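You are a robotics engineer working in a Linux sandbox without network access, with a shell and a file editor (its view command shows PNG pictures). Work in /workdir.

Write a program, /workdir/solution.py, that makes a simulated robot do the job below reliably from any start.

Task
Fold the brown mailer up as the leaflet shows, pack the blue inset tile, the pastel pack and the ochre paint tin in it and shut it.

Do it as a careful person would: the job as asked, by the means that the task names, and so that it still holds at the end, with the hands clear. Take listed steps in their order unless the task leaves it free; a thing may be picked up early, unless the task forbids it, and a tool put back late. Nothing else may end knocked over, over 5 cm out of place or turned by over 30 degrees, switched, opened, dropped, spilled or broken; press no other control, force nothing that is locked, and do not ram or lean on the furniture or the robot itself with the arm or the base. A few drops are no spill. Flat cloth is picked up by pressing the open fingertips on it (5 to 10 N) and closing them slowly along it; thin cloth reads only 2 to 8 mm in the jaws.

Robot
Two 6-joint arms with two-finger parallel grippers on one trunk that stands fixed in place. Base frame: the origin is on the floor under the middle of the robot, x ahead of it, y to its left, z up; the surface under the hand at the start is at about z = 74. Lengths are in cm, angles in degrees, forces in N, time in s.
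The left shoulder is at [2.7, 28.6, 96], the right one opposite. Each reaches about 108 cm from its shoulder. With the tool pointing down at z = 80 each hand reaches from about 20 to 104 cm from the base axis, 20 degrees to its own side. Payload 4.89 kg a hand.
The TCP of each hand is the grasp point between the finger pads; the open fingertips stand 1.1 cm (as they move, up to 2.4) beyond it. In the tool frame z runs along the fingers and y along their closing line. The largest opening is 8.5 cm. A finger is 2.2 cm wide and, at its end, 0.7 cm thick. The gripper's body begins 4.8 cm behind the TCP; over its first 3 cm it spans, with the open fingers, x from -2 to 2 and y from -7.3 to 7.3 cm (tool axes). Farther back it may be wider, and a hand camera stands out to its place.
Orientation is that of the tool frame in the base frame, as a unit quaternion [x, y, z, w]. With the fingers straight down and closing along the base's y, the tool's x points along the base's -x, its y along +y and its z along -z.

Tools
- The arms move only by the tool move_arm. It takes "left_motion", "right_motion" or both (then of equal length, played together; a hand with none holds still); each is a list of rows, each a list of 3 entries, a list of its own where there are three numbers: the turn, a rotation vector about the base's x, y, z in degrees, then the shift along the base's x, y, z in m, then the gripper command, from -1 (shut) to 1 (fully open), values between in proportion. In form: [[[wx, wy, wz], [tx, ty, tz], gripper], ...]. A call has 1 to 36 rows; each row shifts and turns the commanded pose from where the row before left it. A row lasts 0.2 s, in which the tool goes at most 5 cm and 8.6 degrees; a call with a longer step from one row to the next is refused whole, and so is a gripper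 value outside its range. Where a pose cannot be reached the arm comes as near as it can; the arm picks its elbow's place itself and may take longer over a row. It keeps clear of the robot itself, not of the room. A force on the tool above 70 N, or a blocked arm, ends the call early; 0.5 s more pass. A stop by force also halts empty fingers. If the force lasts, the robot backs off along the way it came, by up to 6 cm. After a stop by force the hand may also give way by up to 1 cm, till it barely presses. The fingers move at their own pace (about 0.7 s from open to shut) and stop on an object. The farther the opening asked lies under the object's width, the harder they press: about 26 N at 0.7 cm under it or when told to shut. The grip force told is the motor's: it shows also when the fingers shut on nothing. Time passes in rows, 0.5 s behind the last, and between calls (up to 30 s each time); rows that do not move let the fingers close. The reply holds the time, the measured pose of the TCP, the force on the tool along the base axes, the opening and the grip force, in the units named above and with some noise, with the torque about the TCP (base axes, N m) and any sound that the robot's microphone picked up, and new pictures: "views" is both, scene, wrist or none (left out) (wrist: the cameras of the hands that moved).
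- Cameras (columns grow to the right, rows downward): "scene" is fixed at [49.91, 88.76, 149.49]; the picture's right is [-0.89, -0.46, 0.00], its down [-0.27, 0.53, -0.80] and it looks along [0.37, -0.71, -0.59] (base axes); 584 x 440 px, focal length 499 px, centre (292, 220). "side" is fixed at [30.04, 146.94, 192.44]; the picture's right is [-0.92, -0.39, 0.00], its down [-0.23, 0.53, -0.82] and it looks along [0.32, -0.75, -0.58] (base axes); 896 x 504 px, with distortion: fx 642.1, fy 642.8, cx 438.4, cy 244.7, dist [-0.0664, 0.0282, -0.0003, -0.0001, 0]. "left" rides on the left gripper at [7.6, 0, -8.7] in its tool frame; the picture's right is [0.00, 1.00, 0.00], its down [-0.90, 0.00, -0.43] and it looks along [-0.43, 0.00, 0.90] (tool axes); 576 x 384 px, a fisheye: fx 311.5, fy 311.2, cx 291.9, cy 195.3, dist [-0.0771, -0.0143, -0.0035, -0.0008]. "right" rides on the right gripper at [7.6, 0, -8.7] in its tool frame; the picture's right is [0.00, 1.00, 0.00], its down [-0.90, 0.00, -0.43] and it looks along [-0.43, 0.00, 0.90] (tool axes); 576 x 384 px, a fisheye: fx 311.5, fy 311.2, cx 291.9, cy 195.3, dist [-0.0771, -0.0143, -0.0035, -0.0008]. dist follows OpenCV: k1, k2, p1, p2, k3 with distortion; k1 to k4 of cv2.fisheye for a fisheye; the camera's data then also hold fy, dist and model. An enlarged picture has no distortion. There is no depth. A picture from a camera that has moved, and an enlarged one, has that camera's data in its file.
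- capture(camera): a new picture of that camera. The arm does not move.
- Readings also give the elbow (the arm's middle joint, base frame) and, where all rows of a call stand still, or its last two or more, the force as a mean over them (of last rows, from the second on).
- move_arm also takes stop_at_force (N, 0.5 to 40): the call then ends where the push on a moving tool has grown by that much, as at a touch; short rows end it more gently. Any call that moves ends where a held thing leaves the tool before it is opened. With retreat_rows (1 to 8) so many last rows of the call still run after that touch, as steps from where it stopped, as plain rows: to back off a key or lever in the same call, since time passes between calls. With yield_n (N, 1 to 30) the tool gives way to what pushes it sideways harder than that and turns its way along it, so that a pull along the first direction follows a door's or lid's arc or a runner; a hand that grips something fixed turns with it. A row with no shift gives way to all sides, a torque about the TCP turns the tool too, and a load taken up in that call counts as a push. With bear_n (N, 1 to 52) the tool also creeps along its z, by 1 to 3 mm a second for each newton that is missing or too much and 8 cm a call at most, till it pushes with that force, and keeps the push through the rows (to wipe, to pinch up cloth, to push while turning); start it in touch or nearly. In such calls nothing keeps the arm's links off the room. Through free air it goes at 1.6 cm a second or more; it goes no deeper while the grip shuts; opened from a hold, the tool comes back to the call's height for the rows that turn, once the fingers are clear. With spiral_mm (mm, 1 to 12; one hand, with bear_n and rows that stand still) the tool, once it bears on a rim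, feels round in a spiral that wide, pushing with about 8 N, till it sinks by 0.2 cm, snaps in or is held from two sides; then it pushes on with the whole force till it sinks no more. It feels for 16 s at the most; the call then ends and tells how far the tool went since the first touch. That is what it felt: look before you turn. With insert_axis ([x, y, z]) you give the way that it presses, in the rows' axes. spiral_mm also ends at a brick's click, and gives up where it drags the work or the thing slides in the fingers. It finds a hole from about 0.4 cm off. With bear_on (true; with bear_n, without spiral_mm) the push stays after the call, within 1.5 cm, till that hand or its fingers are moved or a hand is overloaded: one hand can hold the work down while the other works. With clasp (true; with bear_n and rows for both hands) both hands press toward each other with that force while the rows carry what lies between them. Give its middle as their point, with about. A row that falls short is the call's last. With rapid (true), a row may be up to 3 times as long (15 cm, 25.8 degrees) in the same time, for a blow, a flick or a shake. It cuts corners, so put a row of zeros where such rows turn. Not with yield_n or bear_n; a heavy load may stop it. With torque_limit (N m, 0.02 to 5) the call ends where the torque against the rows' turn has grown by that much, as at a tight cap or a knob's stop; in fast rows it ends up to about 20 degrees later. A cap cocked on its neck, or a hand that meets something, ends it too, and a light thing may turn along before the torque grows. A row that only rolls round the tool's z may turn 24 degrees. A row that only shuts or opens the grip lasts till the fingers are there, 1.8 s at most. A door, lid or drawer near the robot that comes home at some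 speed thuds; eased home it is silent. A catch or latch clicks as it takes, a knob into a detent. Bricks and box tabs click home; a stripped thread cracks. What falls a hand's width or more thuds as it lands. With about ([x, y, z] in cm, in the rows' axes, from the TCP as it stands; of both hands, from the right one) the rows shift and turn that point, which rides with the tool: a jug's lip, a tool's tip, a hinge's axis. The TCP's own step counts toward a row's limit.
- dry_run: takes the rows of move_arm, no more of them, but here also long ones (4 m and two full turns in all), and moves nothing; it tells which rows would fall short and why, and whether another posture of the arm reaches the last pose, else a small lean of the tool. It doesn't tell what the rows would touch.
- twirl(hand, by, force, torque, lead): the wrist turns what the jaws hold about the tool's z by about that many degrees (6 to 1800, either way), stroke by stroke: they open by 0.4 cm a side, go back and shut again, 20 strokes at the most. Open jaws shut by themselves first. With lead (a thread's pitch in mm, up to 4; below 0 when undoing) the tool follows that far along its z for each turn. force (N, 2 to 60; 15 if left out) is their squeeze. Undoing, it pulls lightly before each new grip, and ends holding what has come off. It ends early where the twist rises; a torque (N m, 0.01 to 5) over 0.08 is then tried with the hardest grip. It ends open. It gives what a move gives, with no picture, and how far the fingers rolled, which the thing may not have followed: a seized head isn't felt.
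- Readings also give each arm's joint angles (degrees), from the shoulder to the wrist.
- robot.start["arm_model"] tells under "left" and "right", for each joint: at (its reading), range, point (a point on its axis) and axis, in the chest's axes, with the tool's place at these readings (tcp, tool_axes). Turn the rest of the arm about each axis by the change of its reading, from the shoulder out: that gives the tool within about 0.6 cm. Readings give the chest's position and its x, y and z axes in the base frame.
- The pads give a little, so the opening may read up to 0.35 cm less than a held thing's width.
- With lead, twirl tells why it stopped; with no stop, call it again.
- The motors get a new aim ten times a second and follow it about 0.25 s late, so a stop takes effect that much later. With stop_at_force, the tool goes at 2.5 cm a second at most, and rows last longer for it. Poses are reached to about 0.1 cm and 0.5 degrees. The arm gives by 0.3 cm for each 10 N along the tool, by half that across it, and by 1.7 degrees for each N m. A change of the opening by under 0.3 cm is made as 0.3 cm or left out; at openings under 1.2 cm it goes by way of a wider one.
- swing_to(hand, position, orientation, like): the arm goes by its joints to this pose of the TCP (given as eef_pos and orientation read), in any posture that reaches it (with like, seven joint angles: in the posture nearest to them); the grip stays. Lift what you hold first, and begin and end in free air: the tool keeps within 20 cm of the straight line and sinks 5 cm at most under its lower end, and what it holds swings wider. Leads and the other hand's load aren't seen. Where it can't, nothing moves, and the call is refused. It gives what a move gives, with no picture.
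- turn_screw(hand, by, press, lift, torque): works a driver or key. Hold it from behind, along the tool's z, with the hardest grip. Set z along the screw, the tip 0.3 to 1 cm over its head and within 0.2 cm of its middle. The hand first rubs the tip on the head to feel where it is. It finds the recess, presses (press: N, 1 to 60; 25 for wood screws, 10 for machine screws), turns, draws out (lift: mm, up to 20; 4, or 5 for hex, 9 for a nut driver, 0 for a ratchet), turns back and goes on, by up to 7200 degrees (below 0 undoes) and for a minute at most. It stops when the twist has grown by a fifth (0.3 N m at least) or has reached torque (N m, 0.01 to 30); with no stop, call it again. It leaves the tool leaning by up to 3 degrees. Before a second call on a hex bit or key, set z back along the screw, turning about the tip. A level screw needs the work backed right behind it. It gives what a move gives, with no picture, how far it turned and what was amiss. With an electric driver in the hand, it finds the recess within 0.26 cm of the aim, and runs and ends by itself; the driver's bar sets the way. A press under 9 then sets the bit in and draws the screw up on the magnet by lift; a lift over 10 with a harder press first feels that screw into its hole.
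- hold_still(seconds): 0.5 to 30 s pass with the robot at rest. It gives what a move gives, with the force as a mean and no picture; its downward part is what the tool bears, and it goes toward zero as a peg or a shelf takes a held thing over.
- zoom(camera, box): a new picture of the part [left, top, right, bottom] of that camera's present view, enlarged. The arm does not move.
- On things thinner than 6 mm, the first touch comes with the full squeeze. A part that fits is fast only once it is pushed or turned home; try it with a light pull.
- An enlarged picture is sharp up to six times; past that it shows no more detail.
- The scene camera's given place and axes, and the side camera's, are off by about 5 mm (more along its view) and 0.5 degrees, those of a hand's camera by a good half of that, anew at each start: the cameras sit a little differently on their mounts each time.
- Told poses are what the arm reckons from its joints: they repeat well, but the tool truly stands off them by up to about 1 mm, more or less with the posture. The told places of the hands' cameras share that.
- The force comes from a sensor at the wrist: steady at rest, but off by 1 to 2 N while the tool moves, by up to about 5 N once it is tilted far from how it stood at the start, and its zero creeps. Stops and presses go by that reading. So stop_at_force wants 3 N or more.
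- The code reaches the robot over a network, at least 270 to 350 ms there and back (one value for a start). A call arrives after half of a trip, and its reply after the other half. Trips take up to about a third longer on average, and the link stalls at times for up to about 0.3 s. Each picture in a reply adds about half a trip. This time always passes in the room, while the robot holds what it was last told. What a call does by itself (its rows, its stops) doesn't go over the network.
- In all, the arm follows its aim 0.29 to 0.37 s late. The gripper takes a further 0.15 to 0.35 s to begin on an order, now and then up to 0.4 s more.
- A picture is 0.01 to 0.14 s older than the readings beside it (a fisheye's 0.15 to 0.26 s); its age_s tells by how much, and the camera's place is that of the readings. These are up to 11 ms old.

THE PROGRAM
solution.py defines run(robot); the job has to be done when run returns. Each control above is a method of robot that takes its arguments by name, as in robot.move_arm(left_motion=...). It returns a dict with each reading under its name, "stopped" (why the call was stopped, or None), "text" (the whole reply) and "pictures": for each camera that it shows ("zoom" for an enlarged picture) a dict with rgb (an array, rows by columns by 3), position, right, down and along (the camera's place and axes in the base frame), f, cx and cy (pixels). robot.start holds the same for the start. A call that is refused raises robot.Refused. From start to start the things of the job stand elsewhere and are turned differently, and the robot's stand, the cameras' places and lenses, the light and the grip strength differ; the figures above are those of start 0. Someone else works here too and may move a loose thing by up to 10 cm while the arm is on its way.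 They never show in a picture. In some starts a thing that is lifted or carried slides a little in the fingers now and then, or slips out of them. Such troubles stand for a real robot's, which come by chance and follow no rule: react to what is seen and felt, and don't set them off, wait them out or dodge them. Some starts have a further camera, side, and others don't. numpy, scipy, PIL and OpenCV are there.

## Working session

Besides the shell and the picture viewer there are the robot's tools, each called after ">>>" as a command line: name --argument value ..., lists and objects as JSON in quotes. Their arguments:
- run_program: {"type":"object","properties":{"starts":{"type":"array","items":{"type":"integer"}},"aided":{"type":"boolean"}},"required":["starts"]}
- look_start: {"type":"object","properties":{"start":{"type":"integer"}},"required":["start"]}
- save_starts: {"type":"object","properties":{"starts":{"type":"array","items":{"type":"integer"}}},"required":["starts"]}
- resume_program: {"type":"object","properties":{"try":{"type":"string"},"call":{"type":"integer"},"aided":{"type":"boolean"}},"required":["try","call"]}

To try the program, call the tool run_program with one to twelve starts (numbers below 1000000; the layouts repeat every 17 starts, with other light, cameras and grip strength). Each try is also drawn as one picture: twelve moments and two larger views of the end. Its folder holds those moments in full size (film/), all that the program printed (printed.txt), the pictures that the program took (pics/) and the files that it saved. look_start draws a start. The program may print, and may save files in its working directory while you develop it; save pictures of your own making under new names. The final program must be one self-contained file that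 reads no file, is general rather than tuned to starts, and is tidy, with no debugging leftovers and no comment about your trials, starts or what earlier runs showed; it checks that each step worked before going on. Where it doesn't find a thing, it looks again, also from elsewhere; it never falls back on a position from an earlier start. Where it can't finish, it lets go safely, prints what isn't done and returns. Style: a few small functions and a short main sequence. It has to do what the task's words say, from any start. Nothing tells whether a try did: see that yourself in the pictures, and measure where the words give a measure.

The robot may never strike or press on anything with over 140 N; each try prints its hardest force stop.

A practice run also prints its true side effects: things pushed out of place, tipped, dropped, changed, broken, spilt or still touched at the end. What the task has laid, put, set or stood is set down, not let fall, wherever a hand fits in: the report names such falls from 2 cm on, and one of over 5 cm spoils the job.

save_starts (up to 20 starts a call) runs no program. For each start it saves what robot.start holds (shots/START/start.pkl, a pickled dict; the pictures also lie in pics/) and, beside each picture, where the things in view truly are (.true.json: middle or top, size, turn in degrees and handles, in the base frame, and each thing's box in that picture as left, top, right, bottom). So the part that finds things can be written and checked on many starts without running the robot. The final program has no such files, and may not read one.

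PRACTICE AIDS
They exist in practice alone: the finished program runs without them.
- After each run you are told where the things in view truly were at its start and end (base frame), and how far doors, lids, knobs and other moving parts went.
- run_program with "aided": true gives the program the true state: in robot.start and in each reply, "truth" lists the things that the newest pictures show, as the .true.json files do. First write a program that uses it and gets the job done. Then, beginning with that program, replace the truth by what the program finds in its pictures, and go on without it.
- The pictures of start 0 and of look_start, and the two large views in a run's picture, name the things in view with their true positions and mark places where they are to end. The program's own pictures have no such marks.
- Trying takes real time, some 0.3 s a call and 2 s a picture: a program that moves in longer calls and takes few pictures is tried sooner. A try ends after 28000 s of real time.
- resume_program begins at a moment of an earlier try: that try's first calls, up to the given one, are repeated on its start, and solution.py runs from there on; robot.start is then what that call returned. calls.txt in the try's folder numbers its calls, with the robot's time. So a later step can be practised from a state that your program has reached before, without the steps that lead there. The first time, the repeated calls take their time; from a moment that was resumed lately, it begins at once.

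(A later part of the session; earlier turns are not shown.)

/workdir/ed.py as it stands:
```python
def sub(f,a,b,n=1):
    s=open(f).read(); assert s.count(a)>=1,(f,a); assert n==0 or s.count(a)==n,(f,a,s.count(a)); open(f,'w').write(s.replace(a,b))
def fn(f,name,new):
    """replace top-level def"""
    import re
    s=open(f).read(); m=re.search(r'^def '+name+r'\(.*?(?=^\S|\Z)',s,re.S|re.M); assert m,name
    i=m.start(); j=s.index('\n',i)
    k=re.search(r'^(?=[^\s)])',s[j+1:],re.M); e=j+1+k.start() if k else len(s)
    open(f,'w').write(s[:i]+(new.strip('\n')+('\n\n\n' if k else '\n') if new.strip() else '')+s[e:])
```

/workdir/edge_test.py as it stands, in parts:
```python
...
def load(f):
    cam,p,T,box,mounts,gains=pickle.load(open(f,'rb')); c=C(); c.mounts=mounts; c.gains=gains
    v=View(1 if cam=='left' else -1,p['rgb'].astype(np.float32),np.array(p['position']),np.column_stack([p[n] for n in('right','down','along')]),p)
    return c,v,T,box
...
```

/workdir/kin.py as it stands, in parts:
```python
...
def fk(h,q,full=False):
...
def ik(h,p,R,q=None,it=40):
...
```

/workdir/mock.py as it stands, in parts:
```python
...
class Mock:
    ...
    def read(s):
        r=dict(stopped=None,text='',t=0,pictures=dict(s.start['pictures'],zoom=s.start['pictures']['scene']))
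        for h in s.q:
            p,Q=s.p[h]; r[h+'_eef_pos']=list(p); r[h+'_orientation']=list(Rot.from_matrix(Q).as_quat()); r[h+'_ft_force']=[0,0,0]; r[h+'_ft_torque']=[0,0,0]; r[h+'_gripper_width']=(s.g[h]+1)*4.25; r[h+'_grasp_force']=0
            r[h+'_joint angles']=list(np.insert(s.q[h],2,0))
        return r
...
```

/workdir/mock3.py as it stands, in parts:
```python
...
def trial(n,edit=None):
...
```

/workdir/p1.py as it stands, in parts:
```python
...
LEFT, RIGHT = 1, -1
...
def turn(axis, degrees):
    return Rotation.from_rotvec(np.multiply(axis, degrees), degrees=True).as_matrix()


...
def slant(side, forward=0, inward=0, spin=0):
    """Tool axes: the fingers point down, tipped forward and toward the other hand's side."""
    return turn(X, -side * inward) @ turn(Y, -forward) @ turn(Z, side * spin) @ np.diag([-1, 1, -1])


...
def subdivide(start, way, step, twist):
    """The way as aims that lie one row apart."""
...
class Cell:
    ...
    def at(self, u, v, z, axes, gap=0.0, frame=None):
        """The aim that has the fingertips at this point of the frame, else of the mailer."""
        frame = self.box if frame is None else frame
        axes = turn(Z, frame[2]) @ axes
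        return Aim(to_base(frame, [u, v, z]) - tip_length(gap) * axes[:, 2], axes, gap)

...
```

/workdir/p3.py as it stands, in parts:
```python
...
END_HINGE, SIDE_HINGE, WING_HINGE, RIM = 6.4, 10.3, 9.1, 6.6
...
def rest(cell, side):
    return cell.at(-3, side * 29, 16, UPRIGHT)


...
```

```bash
cd /workdir && cat runs/072_start82605/printed.txt; for r in 035_start10 038_start4 040_start4 062_start14; do echo == $r; grep -B2 -A2 leant runs/$r/log.txt | cut -c1-200; done; python3 - <<'E'
import pickle,glob
s=pickle.load(open(sorted(glob.glob('/workdir/shots/*/start.pkl'))[0],'rb'))
import json
print(s.keys())
print(s['arm_model']['left'])
E
```

```text
t: 688.1
left_eef_pos: [68.05, 7.76, 81.95]
left_orientation: [0.609, -0.476, 0.504, 0.386]
left_ft_force: [0.9, -0.8, 2.4]
left_ft_torque: [0.22, 0.18, 0.07]
left_gripper_width: 0.0
left_grasp_force: 29.0
left_joint angles: [-2.2, 60.9, 0.0, 101.7, 209.5, 16.5, 137.7]
left_elbow: [43.09, 42.7, 116.71]
right_eef_pos: [65.1, -33.39, 92.49]
right_orientation: [0.003, 1.0, -0.002, 0.0]
right_ft_force: [-0.4, 0.6, 0.1]
right_ft_torque: [-0.05, -0.06, -0.01]
right_gripper_width: 0.0
right_grasp_force: 28.1
right_joint angles: [-4.6, 19.5, 0.0, 100.1, 119.6, 90.2, -4.3]
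right_elbow: [20.2, -42.41, 136.07]
left joints allow a turn about the tool's z of: [310.0, -40.0]
the left forearm leant on something, up to 43 N
chest position: [-0.05, -0.01, 96.0]
chest axes: [[1.0, 0.0, 0.0005], [0.0, 1.0, 0.0002], [-0.0005, -0.0002, 1.0]]
hardest press of base, trunk or arm so far: 32 N
stops so far: 1
stopped in row 1 (left hand): the arm was blocked (forearm on something outside); the commanded pose is now the measured one
== 035_start10
pin eBL=90 iL=92  | l[-0.0 9.8 7.7] F[2.2 -0.5 24.9] r[-4.0 -20.0 13.0] F[0.1 -0.3 0.2]
flap   | l[-0.0 9.8 7.7] F[1.7 -0.3 24.8] r[6.4 2.1 20.6] F[-0.1 0.0 0.5] w0.27
      ! the right forearm leant on something, up to 30 N
held B=86 LID=-18 TF=111 box[0.8, -0.1, 0.1] 4 t0 | l[0.1 9.8 7.7] F[7.2 -2.6 22.6] r[10.4 2.6 18.1] F[0.5 5.2 9.9] w0.27
      ! the right forearm leant on something, up to 23 N
rest B=91 LID=-4 TF=65 box[0.7, -0.1, 0.2] 4 t0 | l[0.1 9.8 7.7] F[2.6 -1.2 25.1] r[-1.9 2.1 22.3] F[0.7 -2.7 0.3] w3.0
lid LID=75 box[0.7, -0.1, 0.2] 4 t0 | l[0.0 9.8 7.7] F[1.8 -1.6 24.8] r[-3.4 2.0 9.4] F[0.3 -0.7 2.2]
== 038_start4
    TF^115
291 crease_flap  B=91 LID=-8 TF=68 iL=85 tL=95 err[-0.1 0.3 -0.2]
    !293 the left forearm leant on something, up to 34 N
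    !293 hardest press of base, trunk or arm so far: 33 N
    !294 hardest press of base, trunk or arm so far: 33 N
== 040_start4
50 LID=48 wL=97 wR=97 TF=68 B=91 err[-0.1 0.3 -0.2] l F[3.8 1 27.4] tip[0.28 9.46 7.56] w0.00 r F[1.5 -0.8 1.5] tip[-1.03 1.73 13.95] w0.00
60 LID=58 wL=97 wR=97 TF=68 B=91 err[-0.1 0.3 -0.2] l F[3.6 1.2 27.5] tip[0.27 9.46 7.56] w0.00 r F[2.2 0.8 1.3] tip[-2.27 1.69 12.36] w0.00
    !17 the left forearm leant on something, up to 19 N
70 LID=68 wL=106 wR=97 TF=68 B=91 err[-0.1 0.3 -0.2] l F[4.8 -1.4 23.3] tip[0.27 9.47 7.56] w0.00 r F[3.6 -0.3 3.7] tip[-3.25 1.69 10.65] w0.00
    !19 the left forearm leant on something, up to 37 N
    !19 hardest press of base, trunk or arm so far: 37 N
76 LID=75 wL=97 wR=97 TF=68 B=91 err[-0.1 0.3 -0.2] l F[2.1 1 27.1] tip[0.27 9.46 7.57] w0.00 r F[-0.2 0.2 2] tip[-3.67 1.69 9.3] w0.00
== 062_start14
309 is_shut  tR=92 err[-0.1 -0.5 -0.5]
313 pin_rim  err[0.2 0.2 0.1]
    !319 the left forearm leant on something, up to 10 N
    !319 stopped in row 9 (right hand): the force on the tool changed by as much as was asked; the commanded pose now l
322 tuck_flap  err[0.2 0.2 0.1]
dict_keys(['stopped', 'text', 't', 'left_eef_pos', 'left_orientation', 'left_ft_force', 'left_ft_torque', 'left_gripper_width', 'left_grasp_force', 'left_joint angles', 'left_elbow', 'right_eef_pos', 'right_orientation', 'right_ft_force', 'right_ft_torque', 'right_gripper_width', 'right_grasp_force', 'right_joint angles', 'right_elbow', 'chest position', 'chest axes', 'pictures', 'arm_model'])
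{'at': [13.74, 5.0, 0.0, 95.89, 100.89, 89.99, 13.69], 'range': [[-170.0, 170.0], [-95.0, 112.0], [0.0, 0.0], [2.0, 164.0], [-66.0, 273.0], [-170.0, 170.0], [-175.0, 175.0]], 'point': [[6.0, 42.0, 0.0], [2.72, 28.59, 0.0], [2.72, 28.59, 0.0], [9.44, 40.44, 42.34], [46.83, 31.3, 34.93], [43.81, 18.96, 34.93], [53.52, 16.58, 24.93]], 'axis': [[0.0, 0.0, -1.0], [0.2375, 0.9714, 0.0], [0.0, 0.0, 0.0], [0.2375, 0.9714, 0.0], [-0.2375, -0.9714, 0.0], [0.9714, -0.2375, -0.0001], [0.0001, 0.0001, 1.0]], 'slides': [False, False, False, False, False, False, False], 'tcp': [53.52, 16.58, 10.73], 'tool_axes': [[-1.0, 0.001, 0.0001], [0.001, 1.0, -0.0001], [-0.0001, -0.0001, -1.0]]}
```

```bash
cd /workdir; cat kin.py mock3.py; cat mock2.py | head -60
```

```text
import pickle,numpy as np
from lib import *
_S=pickle.load(open('/workdir/shots/0/start.pkl','rb')); AM=_S['arm_model']; CH=np.array([0,0,96.])
J=[0,1,3,4,5,6]
def fk(h,q,full=False):
    m=AM[h]; R=np.eye(3); t=np.zeros(3); P=[];A=[]
    for k,j in enumerate(J):
        p=np.array(m['point'][j]); a=unit(m['axis'][j])
        P.append(R@p+t+CH); A.append(R@a)
        r=Rot.from_rotvec(a*np.radians(q[k]-m['at'][j])).as_matrix()
        t=R@(p-r@p)+t; R=R@r
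    p=R@np.array(m['tcp'])+t+CH; Q=R@np.array(m['tool_axes']).T
    return (p,Q,np.array(P),np.array(A)) if full else (p,Q)
def q0(h): return np.array([AM[h]['at'][j] for j in J])
def lim(h): return np.array([AM[h]['range'][j] for j in J])
def ik(h,p,R,q=None,it=40):
    q=q0(h) if q is None else np.array(q,float); L=lim(h)
    for i in range(it):
        x,Q,P,A=fk(h,q,True)
        e=np.r_[p-x,20*Rot.from_matrix(R@Q.T).as_rotvec()]
        if np.linalg.norm(e)<0.01: break
        Jm=np.vstack([np.cross(A,x-P).T,20*A.T])
        d=Jm.T@np.linalg.solve(Jm@Jm.T+0.5*np.eye(6),e)
        d*=min(1,0.3/np.abs(d).max())
        q=np.clip(q+np.degrees(d),L[:,0],L[:,1])
    return q,np.linalg.norm(e)
if __name__=='__main__':
    np.set_printoptions(precision=1,suppress=True)
    print(fk('right',[15.6,63.2,5.7,49.2,84.5,14.6]))
    for name,z in dict(down=[0,0,-1],f30=[.5,0,-.866],f60=[.866,0,-.5],b15=[-.26,0,-.966],b30=[-.5,0,-.866],b45=[-.7,0,-.7],l30=[0,.5,-.866],l60=[0,.866,-.5],r30=[0,-.5,-.866]).items():
        print(name)
        for y in (-20,-5,10):
            row=[]
            for zz in (76,86,96):
                xs=[x for x in range(55,125,2) if ik('right',np.array([x,y,zz]),frame(z,[0,1,0.001]))[1]<0.1]
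                row.append(max(xs) if xs else None)
            print('  y',y,'max x at z 76,86,96:',row)
"""kinematic mock: fake vision from truth"""
import sys,os,json,numpy as np
from mock import *
import mock
sys.path.insert(0,'/workdir'); os.makedirs('/tmp/m',exist_ok=True); os.chdir('/tmp/m')
src=''.join(open(f'/workdir/p{i}.py').read() for i in(1,2,3,4))
def trial(n,edit=None):
    S={}; exec(compile(src,'solution_all','exec'),S); m=Mock(n); m.Refused=KeyError
    T={t['name']:np.array([*t['centre'][:2],t['yaw']]) for t in m.start['truth'] if 'centre' in t and 'yaw' in t}; T['box']=T['brown mailer']+[0,0,90]
    if edit: edit(T)
    S['require']=lambda *a:None; S['holds']=lambda *a:True
    def locate(cell,views,thing,near,within,calibrate=False):
        for k,t in S['ITEMS'].items():
            if t is thing: return cell.places.get(k,T[k])
        return T['box']
    S['locate']=locate; S['shows']=lambda *a:np.ones(1); S['is_shut']=(lambda f:lambda c:f(c) or True)(S['is_shut']); S['bare_table']=lambda v:S['GRID'][...,0]>63; S['balance']=lambda *a:np.ones(3,np.float32); S['table_edge']=lambda v:59; S['chart']=lambda *a:np.float32(S['GRID'][...,0]<59)
    d=S['drag']
    def drag(cell,goal): d(cell,goal); T['box']=goal
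    S['drag']=drag
    p=S['parking_spot']
    def ps(c,s,name,b): r=p(c,s,name,b); print('  park',name,f1(c.places[name],0),'->',f1(r,0)); return r
    S['parking_spot']=ps
    return S,m
if __name__=='__main__':
    for n in map(int,sys.argv[1:]):
        print('start',n); S,m=trial(n); S['run'](m); print('calls',m.k)
import sys,os,json,re,numpy as np,pickle
from mock import *
def at(C,yaw,left=None,right=None,n=10):
    m=Mock(n)
    for t in m.start['truth']:
        if t['name']=='brown mailer': t['centre']=[*C,74.1]; t['yaw']=yaw-90
    for h,x in(('left',left),('right',right)):
        if x is not None:
            q,e=ik(h,np.array(x[0],float),x[1],it=200); m.q[h]=q; m.p[h]=fk(h,q); m.g[h]=-1
    m.start.update({k:v for k,v in m.read().items() if k!='pictures'})
    return m
def go(m):
    os.makedirs('/tmp/m',exist_ok=True); sys.path.insert(0,'/workdir'); os.chdir('/tmp/m')
    import solution; solution.run(m)
```

```bash
cd /workdir && cat mock.py; cat > c1.py <<'E'
from kin import *
np.set_printoptions(precision=1,suppress=True)
p,Q,P,A=fk('left',[-2.2,60.9,101.7,209.5,16.5,137.7],True)
print(p);print(P);print(A.round(2).tolist())
E
python3 c1.py; python3 - <<'E'
import pickle,glob,numpy as np
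for f in sorted(glob.glob('/workdir/shots/*/start.pkl')):
    s=pickle.load(open(f,'rb')); m=s['arm_model']['left']
    print(f.split('/')[-2],s['chest position'],m['point'][0],m['point'][1][2],s['left_eef_pos'],s['left_joint angles'])
E
```

```text
import numpy as np,pickle,json,itertools
from kin import *
def segd(a,b,c,d):
    s=np.linspace(0,1,9)[:,None]; P=a+(b-a)*s; t=np.clip((P-c)@(d-c)/max((d-c)@(d-c),1e-9),0,1)
    return np.linalg.norm(P-(c+t[:,None]*(d-c)),axis=1).min()
def caps(h,q,g):
    p,Q,P,A=fk(h,q,True); T=lambda x,y,z:p+Q@np.array([x,y,z]); w=(g+1)/2
    w1=P[3]; w2=P[4]; w3=P[5]; ax=unit(w2-w1)
    L=[('fore',P[2],w1,4.5),('w1',w1-ax*2,w2+ax*1,4.3),('w2',w2,w3+unit(w3-w2)*1,4.3),('w3',w3,T(0,0,-13.5),4.0),('cam',T(3,0,-11),T(7.8,0,-9.5),1.8),('con',T(-4.2,0,-9.5),T(-4.2,0,-11),1.4),('palm',T(0,-2.3,-8.5),T(0,2.3,-8.5),2.0)]
    for s in(1,-1):
        L+=[('pad',T(0,s*(0.3+4.3*w),1.6-1.3*w),T(0,s*(.5+4.3*w),-1.5-1.3*w),0.9),('link',T(0,s*(1.6+4.6*w),-2.2-1.3*w),T(0,s*(5.2+0.6*w),-6.3-2*w),1.3)]
    return L
class Mock:
    def __init__(s,n=5,truth=True):
        s.start=pickle.load(open(f'/workdir/shots/{n}/start.pkl','rb'))
        s.start['truth']=[t for c in s.start['pictures'] for t in json.load(open(f'/workdir/shots/{n}/pics/000_{c}.true.json'))['things']]
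        s.q={h:np.array(s.start[h+'_joint angles'])[J] for h in('left','right')}; s.g={h:1 for h in s.q}
        s.p={h:fk(h,s.q[h]) for h in s.q}; s.k=0
    def read(s):
        r=dict(stopped=None,text='',t=0,pictures=dict(s.start['pictures'],zoom=s.start['pictures']['scene']))
        for h in s.q:
            p,Q=s.p[h]; r[h+'_eef_pos']=list(p); r[h+'_orientation']=list(Rot.from_matrix(Q).as_quat()); r[h+'_ft_force']=[0,0,0]; r[h+'_ft_torque']=[0,0,0]; r[h+'_gripper_width']=(s.g[h]+1)*4.25; r[h+'_grasp_force']=0
            r[h+'_joint angles']=list(np.insert(s.q[h],2,0))
        return r
    def move_arm(s,left_motion=None,right_motion=None,**kw):
        import traceback
        s.k+=1; M=dict(left=left_motion,right=right_motion); worst={}
        def note(k,v,x):
            if k not in worst or v<worst[k][0]: worst[k]=(round(float(v),1),x)
        for i in range(len(left_motion or right_motion)):
            for h,m in M.items():
                if not m: continue
                w,t,g=m[i]; assert np.linalg.norm(w)<=(8.6 if not kw.get('rapid') else 25) and np.linalg.norm(t)<=0.05
                p,Q=s.p[h]; s.p[h]=(p+100*np.array(t),Rot.from_rotvec(w,degrees=True).as_matrix()@Q); s.g[h]=g
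                q,e=ik(h,*s.p[h],s.q[h]); dq=np.abs(q-s.q[h]).max(); s.q[h]=q
                if e>0.1: note(h+' reach',-e,(i,f1(q,0)))
                if dq>20: note(h+' jump',-dq,i)
                if q[2]<20: note(h+' elbow',q[2],i)
                if abs(np.sin(np.radians(q[4])))<0.26: note(h+' wristsing',abs(q[4]),i)
            C={h:caps(h,s.q[h],s.g[h]) for h in s.q}
            for a in C['left']:
                for c in C['right']:
                    d=segd(a[1],a[2],c[1],c[2])-a[3]-c[3]
                    if d<3: note('arms',d,(i,a[0],c[0]))
            for h in C:
                w=fk(h,s.q[h],True)[2][3:5]; d=min(np.hypot(max(0,x[0]-15),max(0,x[2]-80)) for x in w)
                if d<11: note(h+' body',d,i)
                for a in C[h]:
                    if a[0]=='pad': continue
                    for t in np.linspace(0,1,5):
                        x=a[1]+(a[2]-a[1])*t; d=np.hypot(max(0,59-x[0]),max(0,x[2]-74))-a[3]
                        if d<1: note(h+' table',d,(i,a[0]))
        if worst: print('call',s.k,'line',[f'{f.name}:{f.lineno}' for f in traceback.extract_stack()[-7:-1] if 'solution' in f.filename and f.name not in('call','move','move_both','run')][-2:],worst)
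        return s.read()
    def capture(s,**k): return s.read()
    zoom=hold_still=capture
if __name__=='__main__':
    import sys,os; sys.path.insert(0,'/workdir'); os.makedirs('/tmp/m',exist_ok=True); os.chdir('/tmp/m')
    import solution; solution.run(Mock(int(sys.argv[1]) if sys.argv[1:] else 5))
[68.1  7.8 81.9]
[[  6.   42.   96. ]
 [  6.5  28.2  96. ]
 [ 43.1  42.7 116.7]
 [ 54.8  43.2  79.3]
 [ 55.3  30.5  79.3]
 [ 64.6  21.2  84.6]]
[[0.0, 0.0, -1.0], [-0.04, 1.0, 0.0], [-0.04, 1.0, -0.0], [0.04, -1.0, 0.0], [0.68, 0.03, 0.73], [-0.24, 0.95, 0.19]]
0 [0.01, -0.0, 96.01] [6.0, 42.0, 0.0] 0.0 [53.52, 16.58, 106.73] [13.7, 5.0, 0.0, 95.9, 100.9, 90.0, 13.7]
1 [0.01, 0.0, 96.02] [6.0, 42.0, 0.0] 0.0 [63.3, 22.81, 97.68] [5.7, 17.2, 0.0, 94.8, 112.0, 90.0, 5.7]
10 [-0.01, 0.01, 96.0] [6.0, 42.0, 0.0] 0.0 [58.3, 16.46, 100.8] [12.7, 12.8, 0.0, 95.7, 108.6, 89.9, 12.7]
1001 [-0.0, 0.01, 95.99] [6.0, 42.0, 0.0] 0.0 [61.38, 25.38, 103.69] [3.3, 11.2, 0.0, 93.2, 104.4, 90.0, 3.3]
1002 [0.0, 0.0, 96.0] [6.0, 42.0, 0.0] 0.0 [61.34, 18.41, 105.49] [10.2, 13.9, 0.0, 87.3, 101.1, 90.0, 10.2]
1003 [0.01, 0.0, 96.01] [6.0, 42.0, 0.0] 0.0 [67.51, 29.21, 102.91] [-0.6, 18.2, 0.0, 85.5, 103.8, 90.0, -0.6]
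1004 [-0.03, 0.0, 96.01] [6.0, 42.0, 0.0] 0.0 [53.49, 16.88, 101.67] [13.4, 6.5, 0.0, 101.9, 108.5, 90.0, 13.5]
1005 [0.01, -0.0, 95.98] [6.0, 42.0, 0.0] 0.0 [66.78, 23.72, 104.42] [4.5, 18.6, 0.0, 82.7, 101.4, 89.9, 4.6]
1006 [0.01, 0.01, 95.99] [6.0, 42.0, 0.0] 0.0 [57.9, 19.26, 98.07] [10.0, 12.2, 0.0, 100.7, 112.8, 90.0, 9.9]
1007 [0.0, -0.02, 96.0] [6.0, 42.0, 0.0] 0.0 [54.69, 12.35, 102.0] [17.7, 10.8, 0.0, 96.4, 107.2, 90.0, 17.8]
1008 [-0.01, -0.0, 96.02] [6.0, 42.0, 0.0] 0.0 [54.67, 12.08, 99.16] [18.0, 12.3, 0.0, 98.9, 111.1, 89.9, 17.9]
1009 [0.01, -0.01, 96.01] [6.0, 42.0, 0.0] 0.0 [59.23, 23.43, 105.56] [5.5, 8.7, 0.0, 93.4, 102.2, 90.0, 5.5]
1010 [0.01, -0.0, 95.98] [6.0, 42.0, 0.0] 0.0 [52.37, 19.9, 105.63] [10.4, 1.8, 0.0, 100.9, 102.8, 90.0, 10.3]
1011 [-0.0, -0.0, 96.02] [6.0, 42.0, 0.0] 0.0 [62.27, 23.96, 104.97] [4.7, 12.6, 0.0, 89.7, 102.3, 90.0, 4.7]
1012 [-0.0, -0.01, 95.99] [6.0, 42.0, 0.0] 0.0 [56.46, 20.42, 101.95] [9.0, 7.9, 0.0, 99.8, 107.8, 90.0, 9.0]
1013 [0.0, -0.01, 95.98] [6.0, 42.0, 0.0] 0.0 [55.38, 8.43, 105.3] [21.2, 13.3, 0.0, 88.2, 101.5, 90.0, 21.2]
1014 [0.02, -0.02, 95.99] [6.0, 42.0, 0.0] 0.0 [67.56, 23.09, 100.68] [5.1, 21.1, 0.0, 84.9, 106.0, 90.0, 5.0]
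1015 [0.0, 0.02, 95.99] [6.0, 42.0, 0.0] 0.0 [70.27, 26.92, 101.16] [1.5, 23.1, 0.0, 81.3, 104.4, 90.0, 1.5]
1016 [0.0, 0.01, 95.99] [6.0, 42.0, 0.0] 0.0 [65.45, 18.8, 105.06] [9.2, 19.0, 0.0, 81.2, 100.2, 90.0, 9.2]
1017 [0.02, 0.01, 95.99] [6.0, 42.0, 0.0] 0.0 [53.71, 16.1, 99.57] [14.2, 8.3, 0.0, 103.1, 111.3, 90.0, 14.2]
1018 [0.0, -0.01, 95.99] [6.0, 42.0, 0.0] 0.0 [63.05, 27.23, 104.6] [1.4, 12.4, 0.0, 90.4, 102.9, 90.0, 1.4]
1019 [0.0, -0.01, 96.01] [6.0, 42.0, 0.0] 0.0 [64.38, 18.29, 107.08] [9.8, 17.4, 0.0, 80.3, 97.7, 90.0, 9.8]
1020 [-0.01, -0.02, 96.01] [6.0, 42.0, 0.0] 0.0 [61.78, 21.22, 106.15] [7.4, 12.8, 0.0, 87.6, 100.4, 90.0, 7.4]
11 [-0.0, 0.01, 96.0] [6.0, 42.0, 0.0] 0.0 [65.34, 17.29, 102.99] [10.6, 20.1, 0.0, 82.7, 102.8, 90.0, 10.6]
12 [0.01, -0.0, 95.98] [6.0, 42.0, 0.0] 0.0 [56.31, 20.99, 101.04] [8.5, 7.9, 0.0, 101.3, 109.1, 90.0, 8.5]
13 [0.01, -0.01, 95.99] [6.0, 42.0, 0.0] 0.0 [57.14, 20.5, 104.98] [8.8, 7.7, 0.0, 95.6, 103.3, 90.0, 8.8]
14 [0.0, 0.0, 96.0] [6.0, 42.0, 0.0] 0.0 [53.83, 15.6, 103.83] [14.7, 6.9, 0.0, 98.1, 105.0, 90.0, 14.7]
15 [-0.01, 0.0, 95.98] [6.0, 42.0, 0.0] 0.0 [66.19, 27.06, 106.84] [1.4, 16.1, 0.0, 82.4, 98.5, 90.0, 1.4]
16 [0.0, -0.01, 96.01] [6.0, 42.0, 0.0] 0.0 [53.35, 17.15, 106.49] [13.2, 4.5, 0.0, 96.8, 101.3, 90.0, 13.2]
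2 [0.01, -0.02, 96.01] [6.0, 42.0, 0.0] 0.0 [54.98, 11.03, 102.56] [18.9, 11.8, 0.0, 94.3, 106.1, 90.0, 19.0]
3 [0.01, -0.01, 96.02] [6.0, 42.0, 0.0] 0.0 [57.43, 20.86, 104.54] [8.4, 8.0, 0.0, 95.8, 103.7, 89.9, 8.4]
4 [-0.01, 0.0, 96.0] [6.0, 42.0, 0.0] 0.0 [59.29, 17.53, 99.6] [11.4, 14.0, 0.0, 96.0, 110.0, 90.0, 11.4]
5 [0.01, -0.0, 96.01] [6.0, 42.0, 0.0] 0.0 [63.84, 19.73, 100.42] [8.6, 17.9, 0.0, 89.6, 107.7, 90.1, 8.5]
6 [-0.01, -0.01, 96.01] [6.0, 42.0, 0.0] 0.0 [65.08, 16.69, 99.58] [11.2, 21.4, 0.0, 86.1, 107.5, 90.0, 11.2]
7 [0.0, -0.01, 96.01] [6.0, 42.0, 0.0] 0.0 [53.27, 17.46, 104.57] [12.9, 4.7, 0.0, 99.4, 104.2, 90.0, 12.8]
8 [-0.01, 0.0, 95.99] [6.0, 42.0, 0.0] 0.0 [64.73, 22.13, 98.78] [6.2, 18.7, 0.0, 91.0, 109.8, 90.0, 6.2]
9 [0.0, 0.01, 96.0] [6.0, 42.0, 0.0] 0.0 [63.23, 17.07, 102.68] [11.1, 17.7, 0.0, 86.5, 104.3, 90.0, 11.2]
```

```bash
cd /workdir && cat > c2.py <<'E'
from kin import *
np.set_printoptions(precision=1,suppress=True,linewidth=200)
S={}; exec(''.join(open(f'p{i}.py').read() for i in(1,2,3,4)),S); globals().update({k:v for k,v in S.items() if not k.startswith('__')})
class C(Cell):
    def __init__(s,box): s.box=np.array(box,float)
def clear(P): 
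    return [round(float(np.hypot(max(0,59-x[0]),max(0,x[2]-74))),1) for x in P[3:5]]
for box in ([68.4,-4.5,0],[66.5,-3,3],[69.5,-6,-3]):
  c=C(box); print(box)
  for lean in (78,):
    for psi in (15,10,5,0,-5,-10,-15,-20):
        axes=turn(Z,psi)@slant(LEFT,0,lean,90)
        goal=c.at(*([0,SIDE_HINGE,RIM-0.3]+1.1*axes[:,0]),axes)
        r=rest(c,LEFT); q,e=ik('left',r.tcp,r.axes,it=200)
        for a in subdivide(r,[c.at(-2,18,11,turn(Z,psi)@slant(LEFT,0,70,90)),goal],2,3): q,e=ik('left',a.tcp,a.axes,q)
        P=fk('left',q,True)[2]
        print(' ',lean,psi,q,round(e,2),P[3],clear(P))
E
python3 c2.py
```

```text
[68.4, -4.5, 0]
  78 15 [ -2.2  60.1 102.8 209.2  17.5 137.6] 0.0 [54.3 43.1 79.7] [7.4, 7.1]
  78 10 [ -2.6  57.7 103.1 192.   14.1 122. ] 0.0 [54.8 43.5 81.7] [8.8, 8.5]
  78 5 [ -2.8  53.7 103.  167.1  12.2 100.6] 0.01 [55.7 43.7 85.1] [11.6, 11.4]
  78 0 [ -2.8  50.2 100.1 137.5  12.3  76.9] 0.0 [58.1 43.8 89.1] [15.1, 15.1]
  78 -5 [ -2.6  49.4  94.  111.6  14.2  57.4] 0.0 [61.6 43.8 92.2] [18.2, 18.2]
  78 -10 [-2.2 50.7 86.9 92.7 17.1 43.8] 0.0 [65.3 43.6 94. ] [20.0, 20.0]
  78 -15 [-1.8 53.  79.7 79.1 20.5 34.6] 0.0 [68.8 43.2 95. ] [21.0, 21.0]
  78 -20 [-1.2 55.8 72.6 68.9 24.2 28.3] 0.0 [71.9 42.6 95.5] [21.5, 21.5]
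[66.5, -3, 3]
  78 15 [ -3.6  59.4 108.5 217.5  18.7 141.1] 0.0 [50.7 44.1 79.3] [9.8, 9.2]
  78 10 [ -4.1  57.2 108.7 202.   14.9 127.1] 0.0 [51.2 44.5 81. ] [10.5, 9.8]
  78 5 [ -4.3  53.3 109.1 179.1  12.5 107.1] 0.0 [51.9 44.8 84. ] [12.3, 11.8]
  78 0 [ -4.4  48.9 107.3 149.8  12.1  83.4] 0.0 [53.7 45.  88. ] [15.0, 14.7]
  78 -5 [ -4.2  46.8 102.3 122.   13.5  62.3] 0.0 [57.  45.1 91.4] [17.6, 17.5]
  78 -10 [ -3.9  47.3  95.6 101.2  16.2  47.2] 0.0 [60.8 45.  93.6] [19.6, 19.6]
  78 -15 [-3.4 49.1 88.8 86.5 19.5 37. ] 0.0 [64.3 44.8 94.7] [20.7, 20.7]
  78 -20 [-2.9 51.5 82.2 75.7 23.1 29.9] 0.0 [67.6 44.4 95.4] [21.4, 21.4]
[69.5, -6, -3]
  78 15 [ -0.9  60.7  98.4 201.2  16.3 133.4] 0.0 [57.1 42.1 80.2] [6.5, 6.4]
  78 10 [ -1.2  57.9  98.7 181.9  13.3 116. ] 0.0 [57.6 42.4 82.6] [8.7, 8.7]
  78 5 [ -1.3  54.1  97.8 155.   12.   93.2] 0.0 [58.9 42.5 86.4] [12.4, 12.4]
  78 0 [ -1.3  51.6  93.6 125.9  12.7  70.2] 0.0 [61.7 42.5 90.2] [16.2, 16.2]
  78 -5 [ -1.   51.9  86.7 102.1  15.   52.6] 0.0 [65.4 42.4 92.8] [18.8, 18.8]
  78 -10 [-0.7 53.9 79.1 85.  18.1 40.5] 0.0 [69.  42.  94.3] [20.3, 20.3]
  78 -15 [-0.2 56.6 71.5 72.4 21.7 32.4] 0.0 [72.3 41.5 95.2] [21.2, 21.2]
  78 -20 [ 0.4 59.8 63.8 62.6 25.4 26.6] 0.0 [75.4 40.8 95.6] [21.6, 21.7]
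```

```bash
cd /workdir && cat > c3.py <<'E'
import sys,traceback
import mock3,mock
from mock3 import *
W={}
_m=Mock.move_arm
_caps=mock.caps
def caps2(h,q,g):
    p,Q,P,A=fk(h,q,True)
    w3=P[4]+(P[5]-P[4])@A[4]*A[4]
    name=[f.name for f in traceback.extract_stack() if 'solution' in f.filename and f.name not in('call','move','move_both','run','grip','pinch','set_crease','press_floor')][-1]
    for tag,pts in (('fore',np.linspace(P[2],P[3],8)),('w1',[P[4]]),('w2',[w3])):
        d=min(np.hypot(max(0,59-x[0]),max(0,x[2]-74)) for x in pts)
        k=(name,h,tag); W[k]=min(W.get(k,99),d)
    k=(name,h,'j5'); W[k]=min(W.get(k,99),min(abs(q[4]),180-abs(q[4])))
    return _caps(h,q,g)
mock.caps=caps2
for n in map(int,sys.argv[1:]):
    S,m=trial(n); S['run'](m)
for k,v in W.items():
    if v<(14 if k[2]!='j5' else 25): print(k,round(v,1))
E
time python3 c3.py 3 10 2>&1 | tail -60
```

```text
  park ochre paint tin [89.0, -35.0, -98.0] -> [86.0, -41.0, 0.0]
  park pastel pack [68.0, -34.0, -1.0] -> [68.0, -44.0, 0.0]
call 39 line ['raise_lid_part:427', 'press_floor:375'] {'left table': (0.8, (3, 'link'))}
call 40 line ['fold_tray:959', 'fold_back_wall:439'] {'left table': (0.8, (0, 'link'))}
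call 41 line ['fold_tray:959', 'fold_back_wall:439'] {'left table': (0.8, (0, 'link'))}
call 42 line ['fold_tray:959', 'fold_back_wall:440'] {'left table': (0.8, (0, 'link'))}
call 43 line ['fold_back_wall:441', 'set_crease:383'] {'left table': (0.8, (0, 'link'))}
call 44 line ['fold_tray:959', 'fold_back_wall:442'] {'left table': (0.8, (0, 'link'))}
call 49 line ['fold_tray:960', 'fold_front_wall:453'] {'arms': (2.1, (24, 'cam', 'link'))}
call 50 line ['fold_front_wall:454', 'set_crease:383'] {'arms': (2.1, (0, 'cam', 'link'))}
call 76 line ['fold_tray:962', 'hold_front_wall:506'] {'arms': (2.2, (2, 'link', 'w2'))}
Stopped, because the left flap could not be lifted. Not done: fold the mailer up, pack the items, shut the mailer.
call 19 line ['raise_lid_part:427', 'press_floor:375'] {'left table': (0.8, (3, 'link'))}
call 20 line ['fold_tray:959', 'fold_back_wall:439'] {'left table': (0.8, (0, 'link'))}
call 21 line ['fold_tray:959', 'fold_back_wall:439'] {'left table': (0.8, (0, 'link'))}
call 22 line ['fold_tray:959', 'fold_back_wall:440'] {'left table': (0.8, (0, 'link'))}
call 23 line ['fold_back_wall:441', 'set_crease:383'] {'left table': (0.8, (0, 'link'))}
call 24 line ['fold_tray:959', 'fold_back_wall:442'] {'left table': (0.8, (0, 'link'))}
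call 29 line ['fold_tray:960', 'fold_front_wall:453'] {'arms': (2.1, (24, 'cam', 'link'))}
call 30 line ['fold_front_wall:454', 'set_crease:383'] {'arms': (2.1, (0, 'cam', 'link'))}
call 56 line ['fold_tray:962', 'hold_front_wall:506'] {'arms': (2.2, (2, 'link', 'w2'))}
Stopped, because the left flap could not be lifted. Not done: fold the mailer up, pack the items, shut the mailer.
real	0m12.107s
user	0m12.012s
sys	0m0.208s
```

```bash
cd /workdir && python3 - <<'E'
from ed import sub
sub('mock3.py',"S['bare_table']=","S['lift_flap']=(lambda f:lambda c,s:f(c,s) or True)(S['lift_flap']); S['bare_table']=")
E
time python3 c3.py 3 10 2>&1 | grep -v "^call.*table': (0.8" | tail -60
```

```text
  park ochre paint tin [89.0, -35.0, -98.0] -> [86.0, -41.0, 0.0]
  park pastel pack [68.0, -34.0, -1.0] -> [68.0, -44.0, 0.0]
call 49 line ['fold_tray:960', 'fold_front_wall:453'] {'arms': (2.1, (24, 'cam', 'link'))}
call 50 line ['fold_front_wall:454', 'set_crease:383'] {'arms': (2.1, (0, 'cam', 'link'))}
call 76 line ['fold_tray:962', 'hold_front_wall:506'] {'arms': (2.2, (2, 'link', 'w2'))}
call 213 line ['fold_wing:620', 'turn_wing:495'] {'left jump': (-26.2, 9)}
call 230 line ['fold_wing:620', 'turn_wing:495'] {'right jump': (-26.0, 8)}
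call 259 line ['shut:989', 'is_shut:688'] {'left jump': (-25.6, 1)}
call 29 line ['fold_tray:960', 'fold_front_wall:453'] {'arms': (2.1, (24, 'cam', 'link'))}
call 30 line ['fold_front_wall:454', 'set_crease:383'] {'arms': (2.1, (0, 'cam', 'link'))}
call 56 line ['fold_tray:962', 'hold_front_wall:506'] {'arms': (2.2, (2, 'link', 'w2'))}
call 193 line ['fold_wing:620', 'turn_wing:495'] {'left jump': (-26.2, 9)}
call 210 line ['fold_wing:620', 'turn_wing:495'] {'right jump': (-26.0, 8)}
call 239 line ['shut:989', 'is_shut:688'] {'left jump': (-25.6, 1)}
('squeeze_wing', 'left', 'j5') 20.0
('squeeze_wing', 'right', 'j5') 20.6
('pin_rim', 'left', 'fore') 7.9
('pin_rim', 'left', 'w1') 7.5
('pin_rim', 'left', 'w2') 12.3
('pin_rim', 'left', 'j5') 17.1
('crease_flap', 'left', 'fore') 7.9
('crease_flap', 'left', 'w1') 7.5
('crease_flap', 'left', 'w2') 12.3
('crease_flap', 'left', 'j5') 17.2
('crease_flap', 'right', 'fore') 9.9
('crease_flap', 'right', 'w1') 11.0
('lower_lid', 'left', 'fore') 7.9
('lower_lid', 'left', 'w1') 7.5
('lower_lid', 'left', 'w2') 12.3
('lower_lid', 'left', 'j5') 17.2
('tuck_flap', 'left', 'fore') 7.9
('tuck_flap', 'left', 'w1') 7.5
('tuck_flap', 'left', 'w2') 12.3
('tuck_flap', 'left', 'j5') 17.2
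('is_shut', 'left', 'fore') 11.0
('is_shut', 'left', 'w1') 10.6
('is_shut', 'left', 'j5') 17.1
('shut', 'left', 'j5') 23.8
real	0m19.845s
user	0m19.605s
sys	0m0.316s
```

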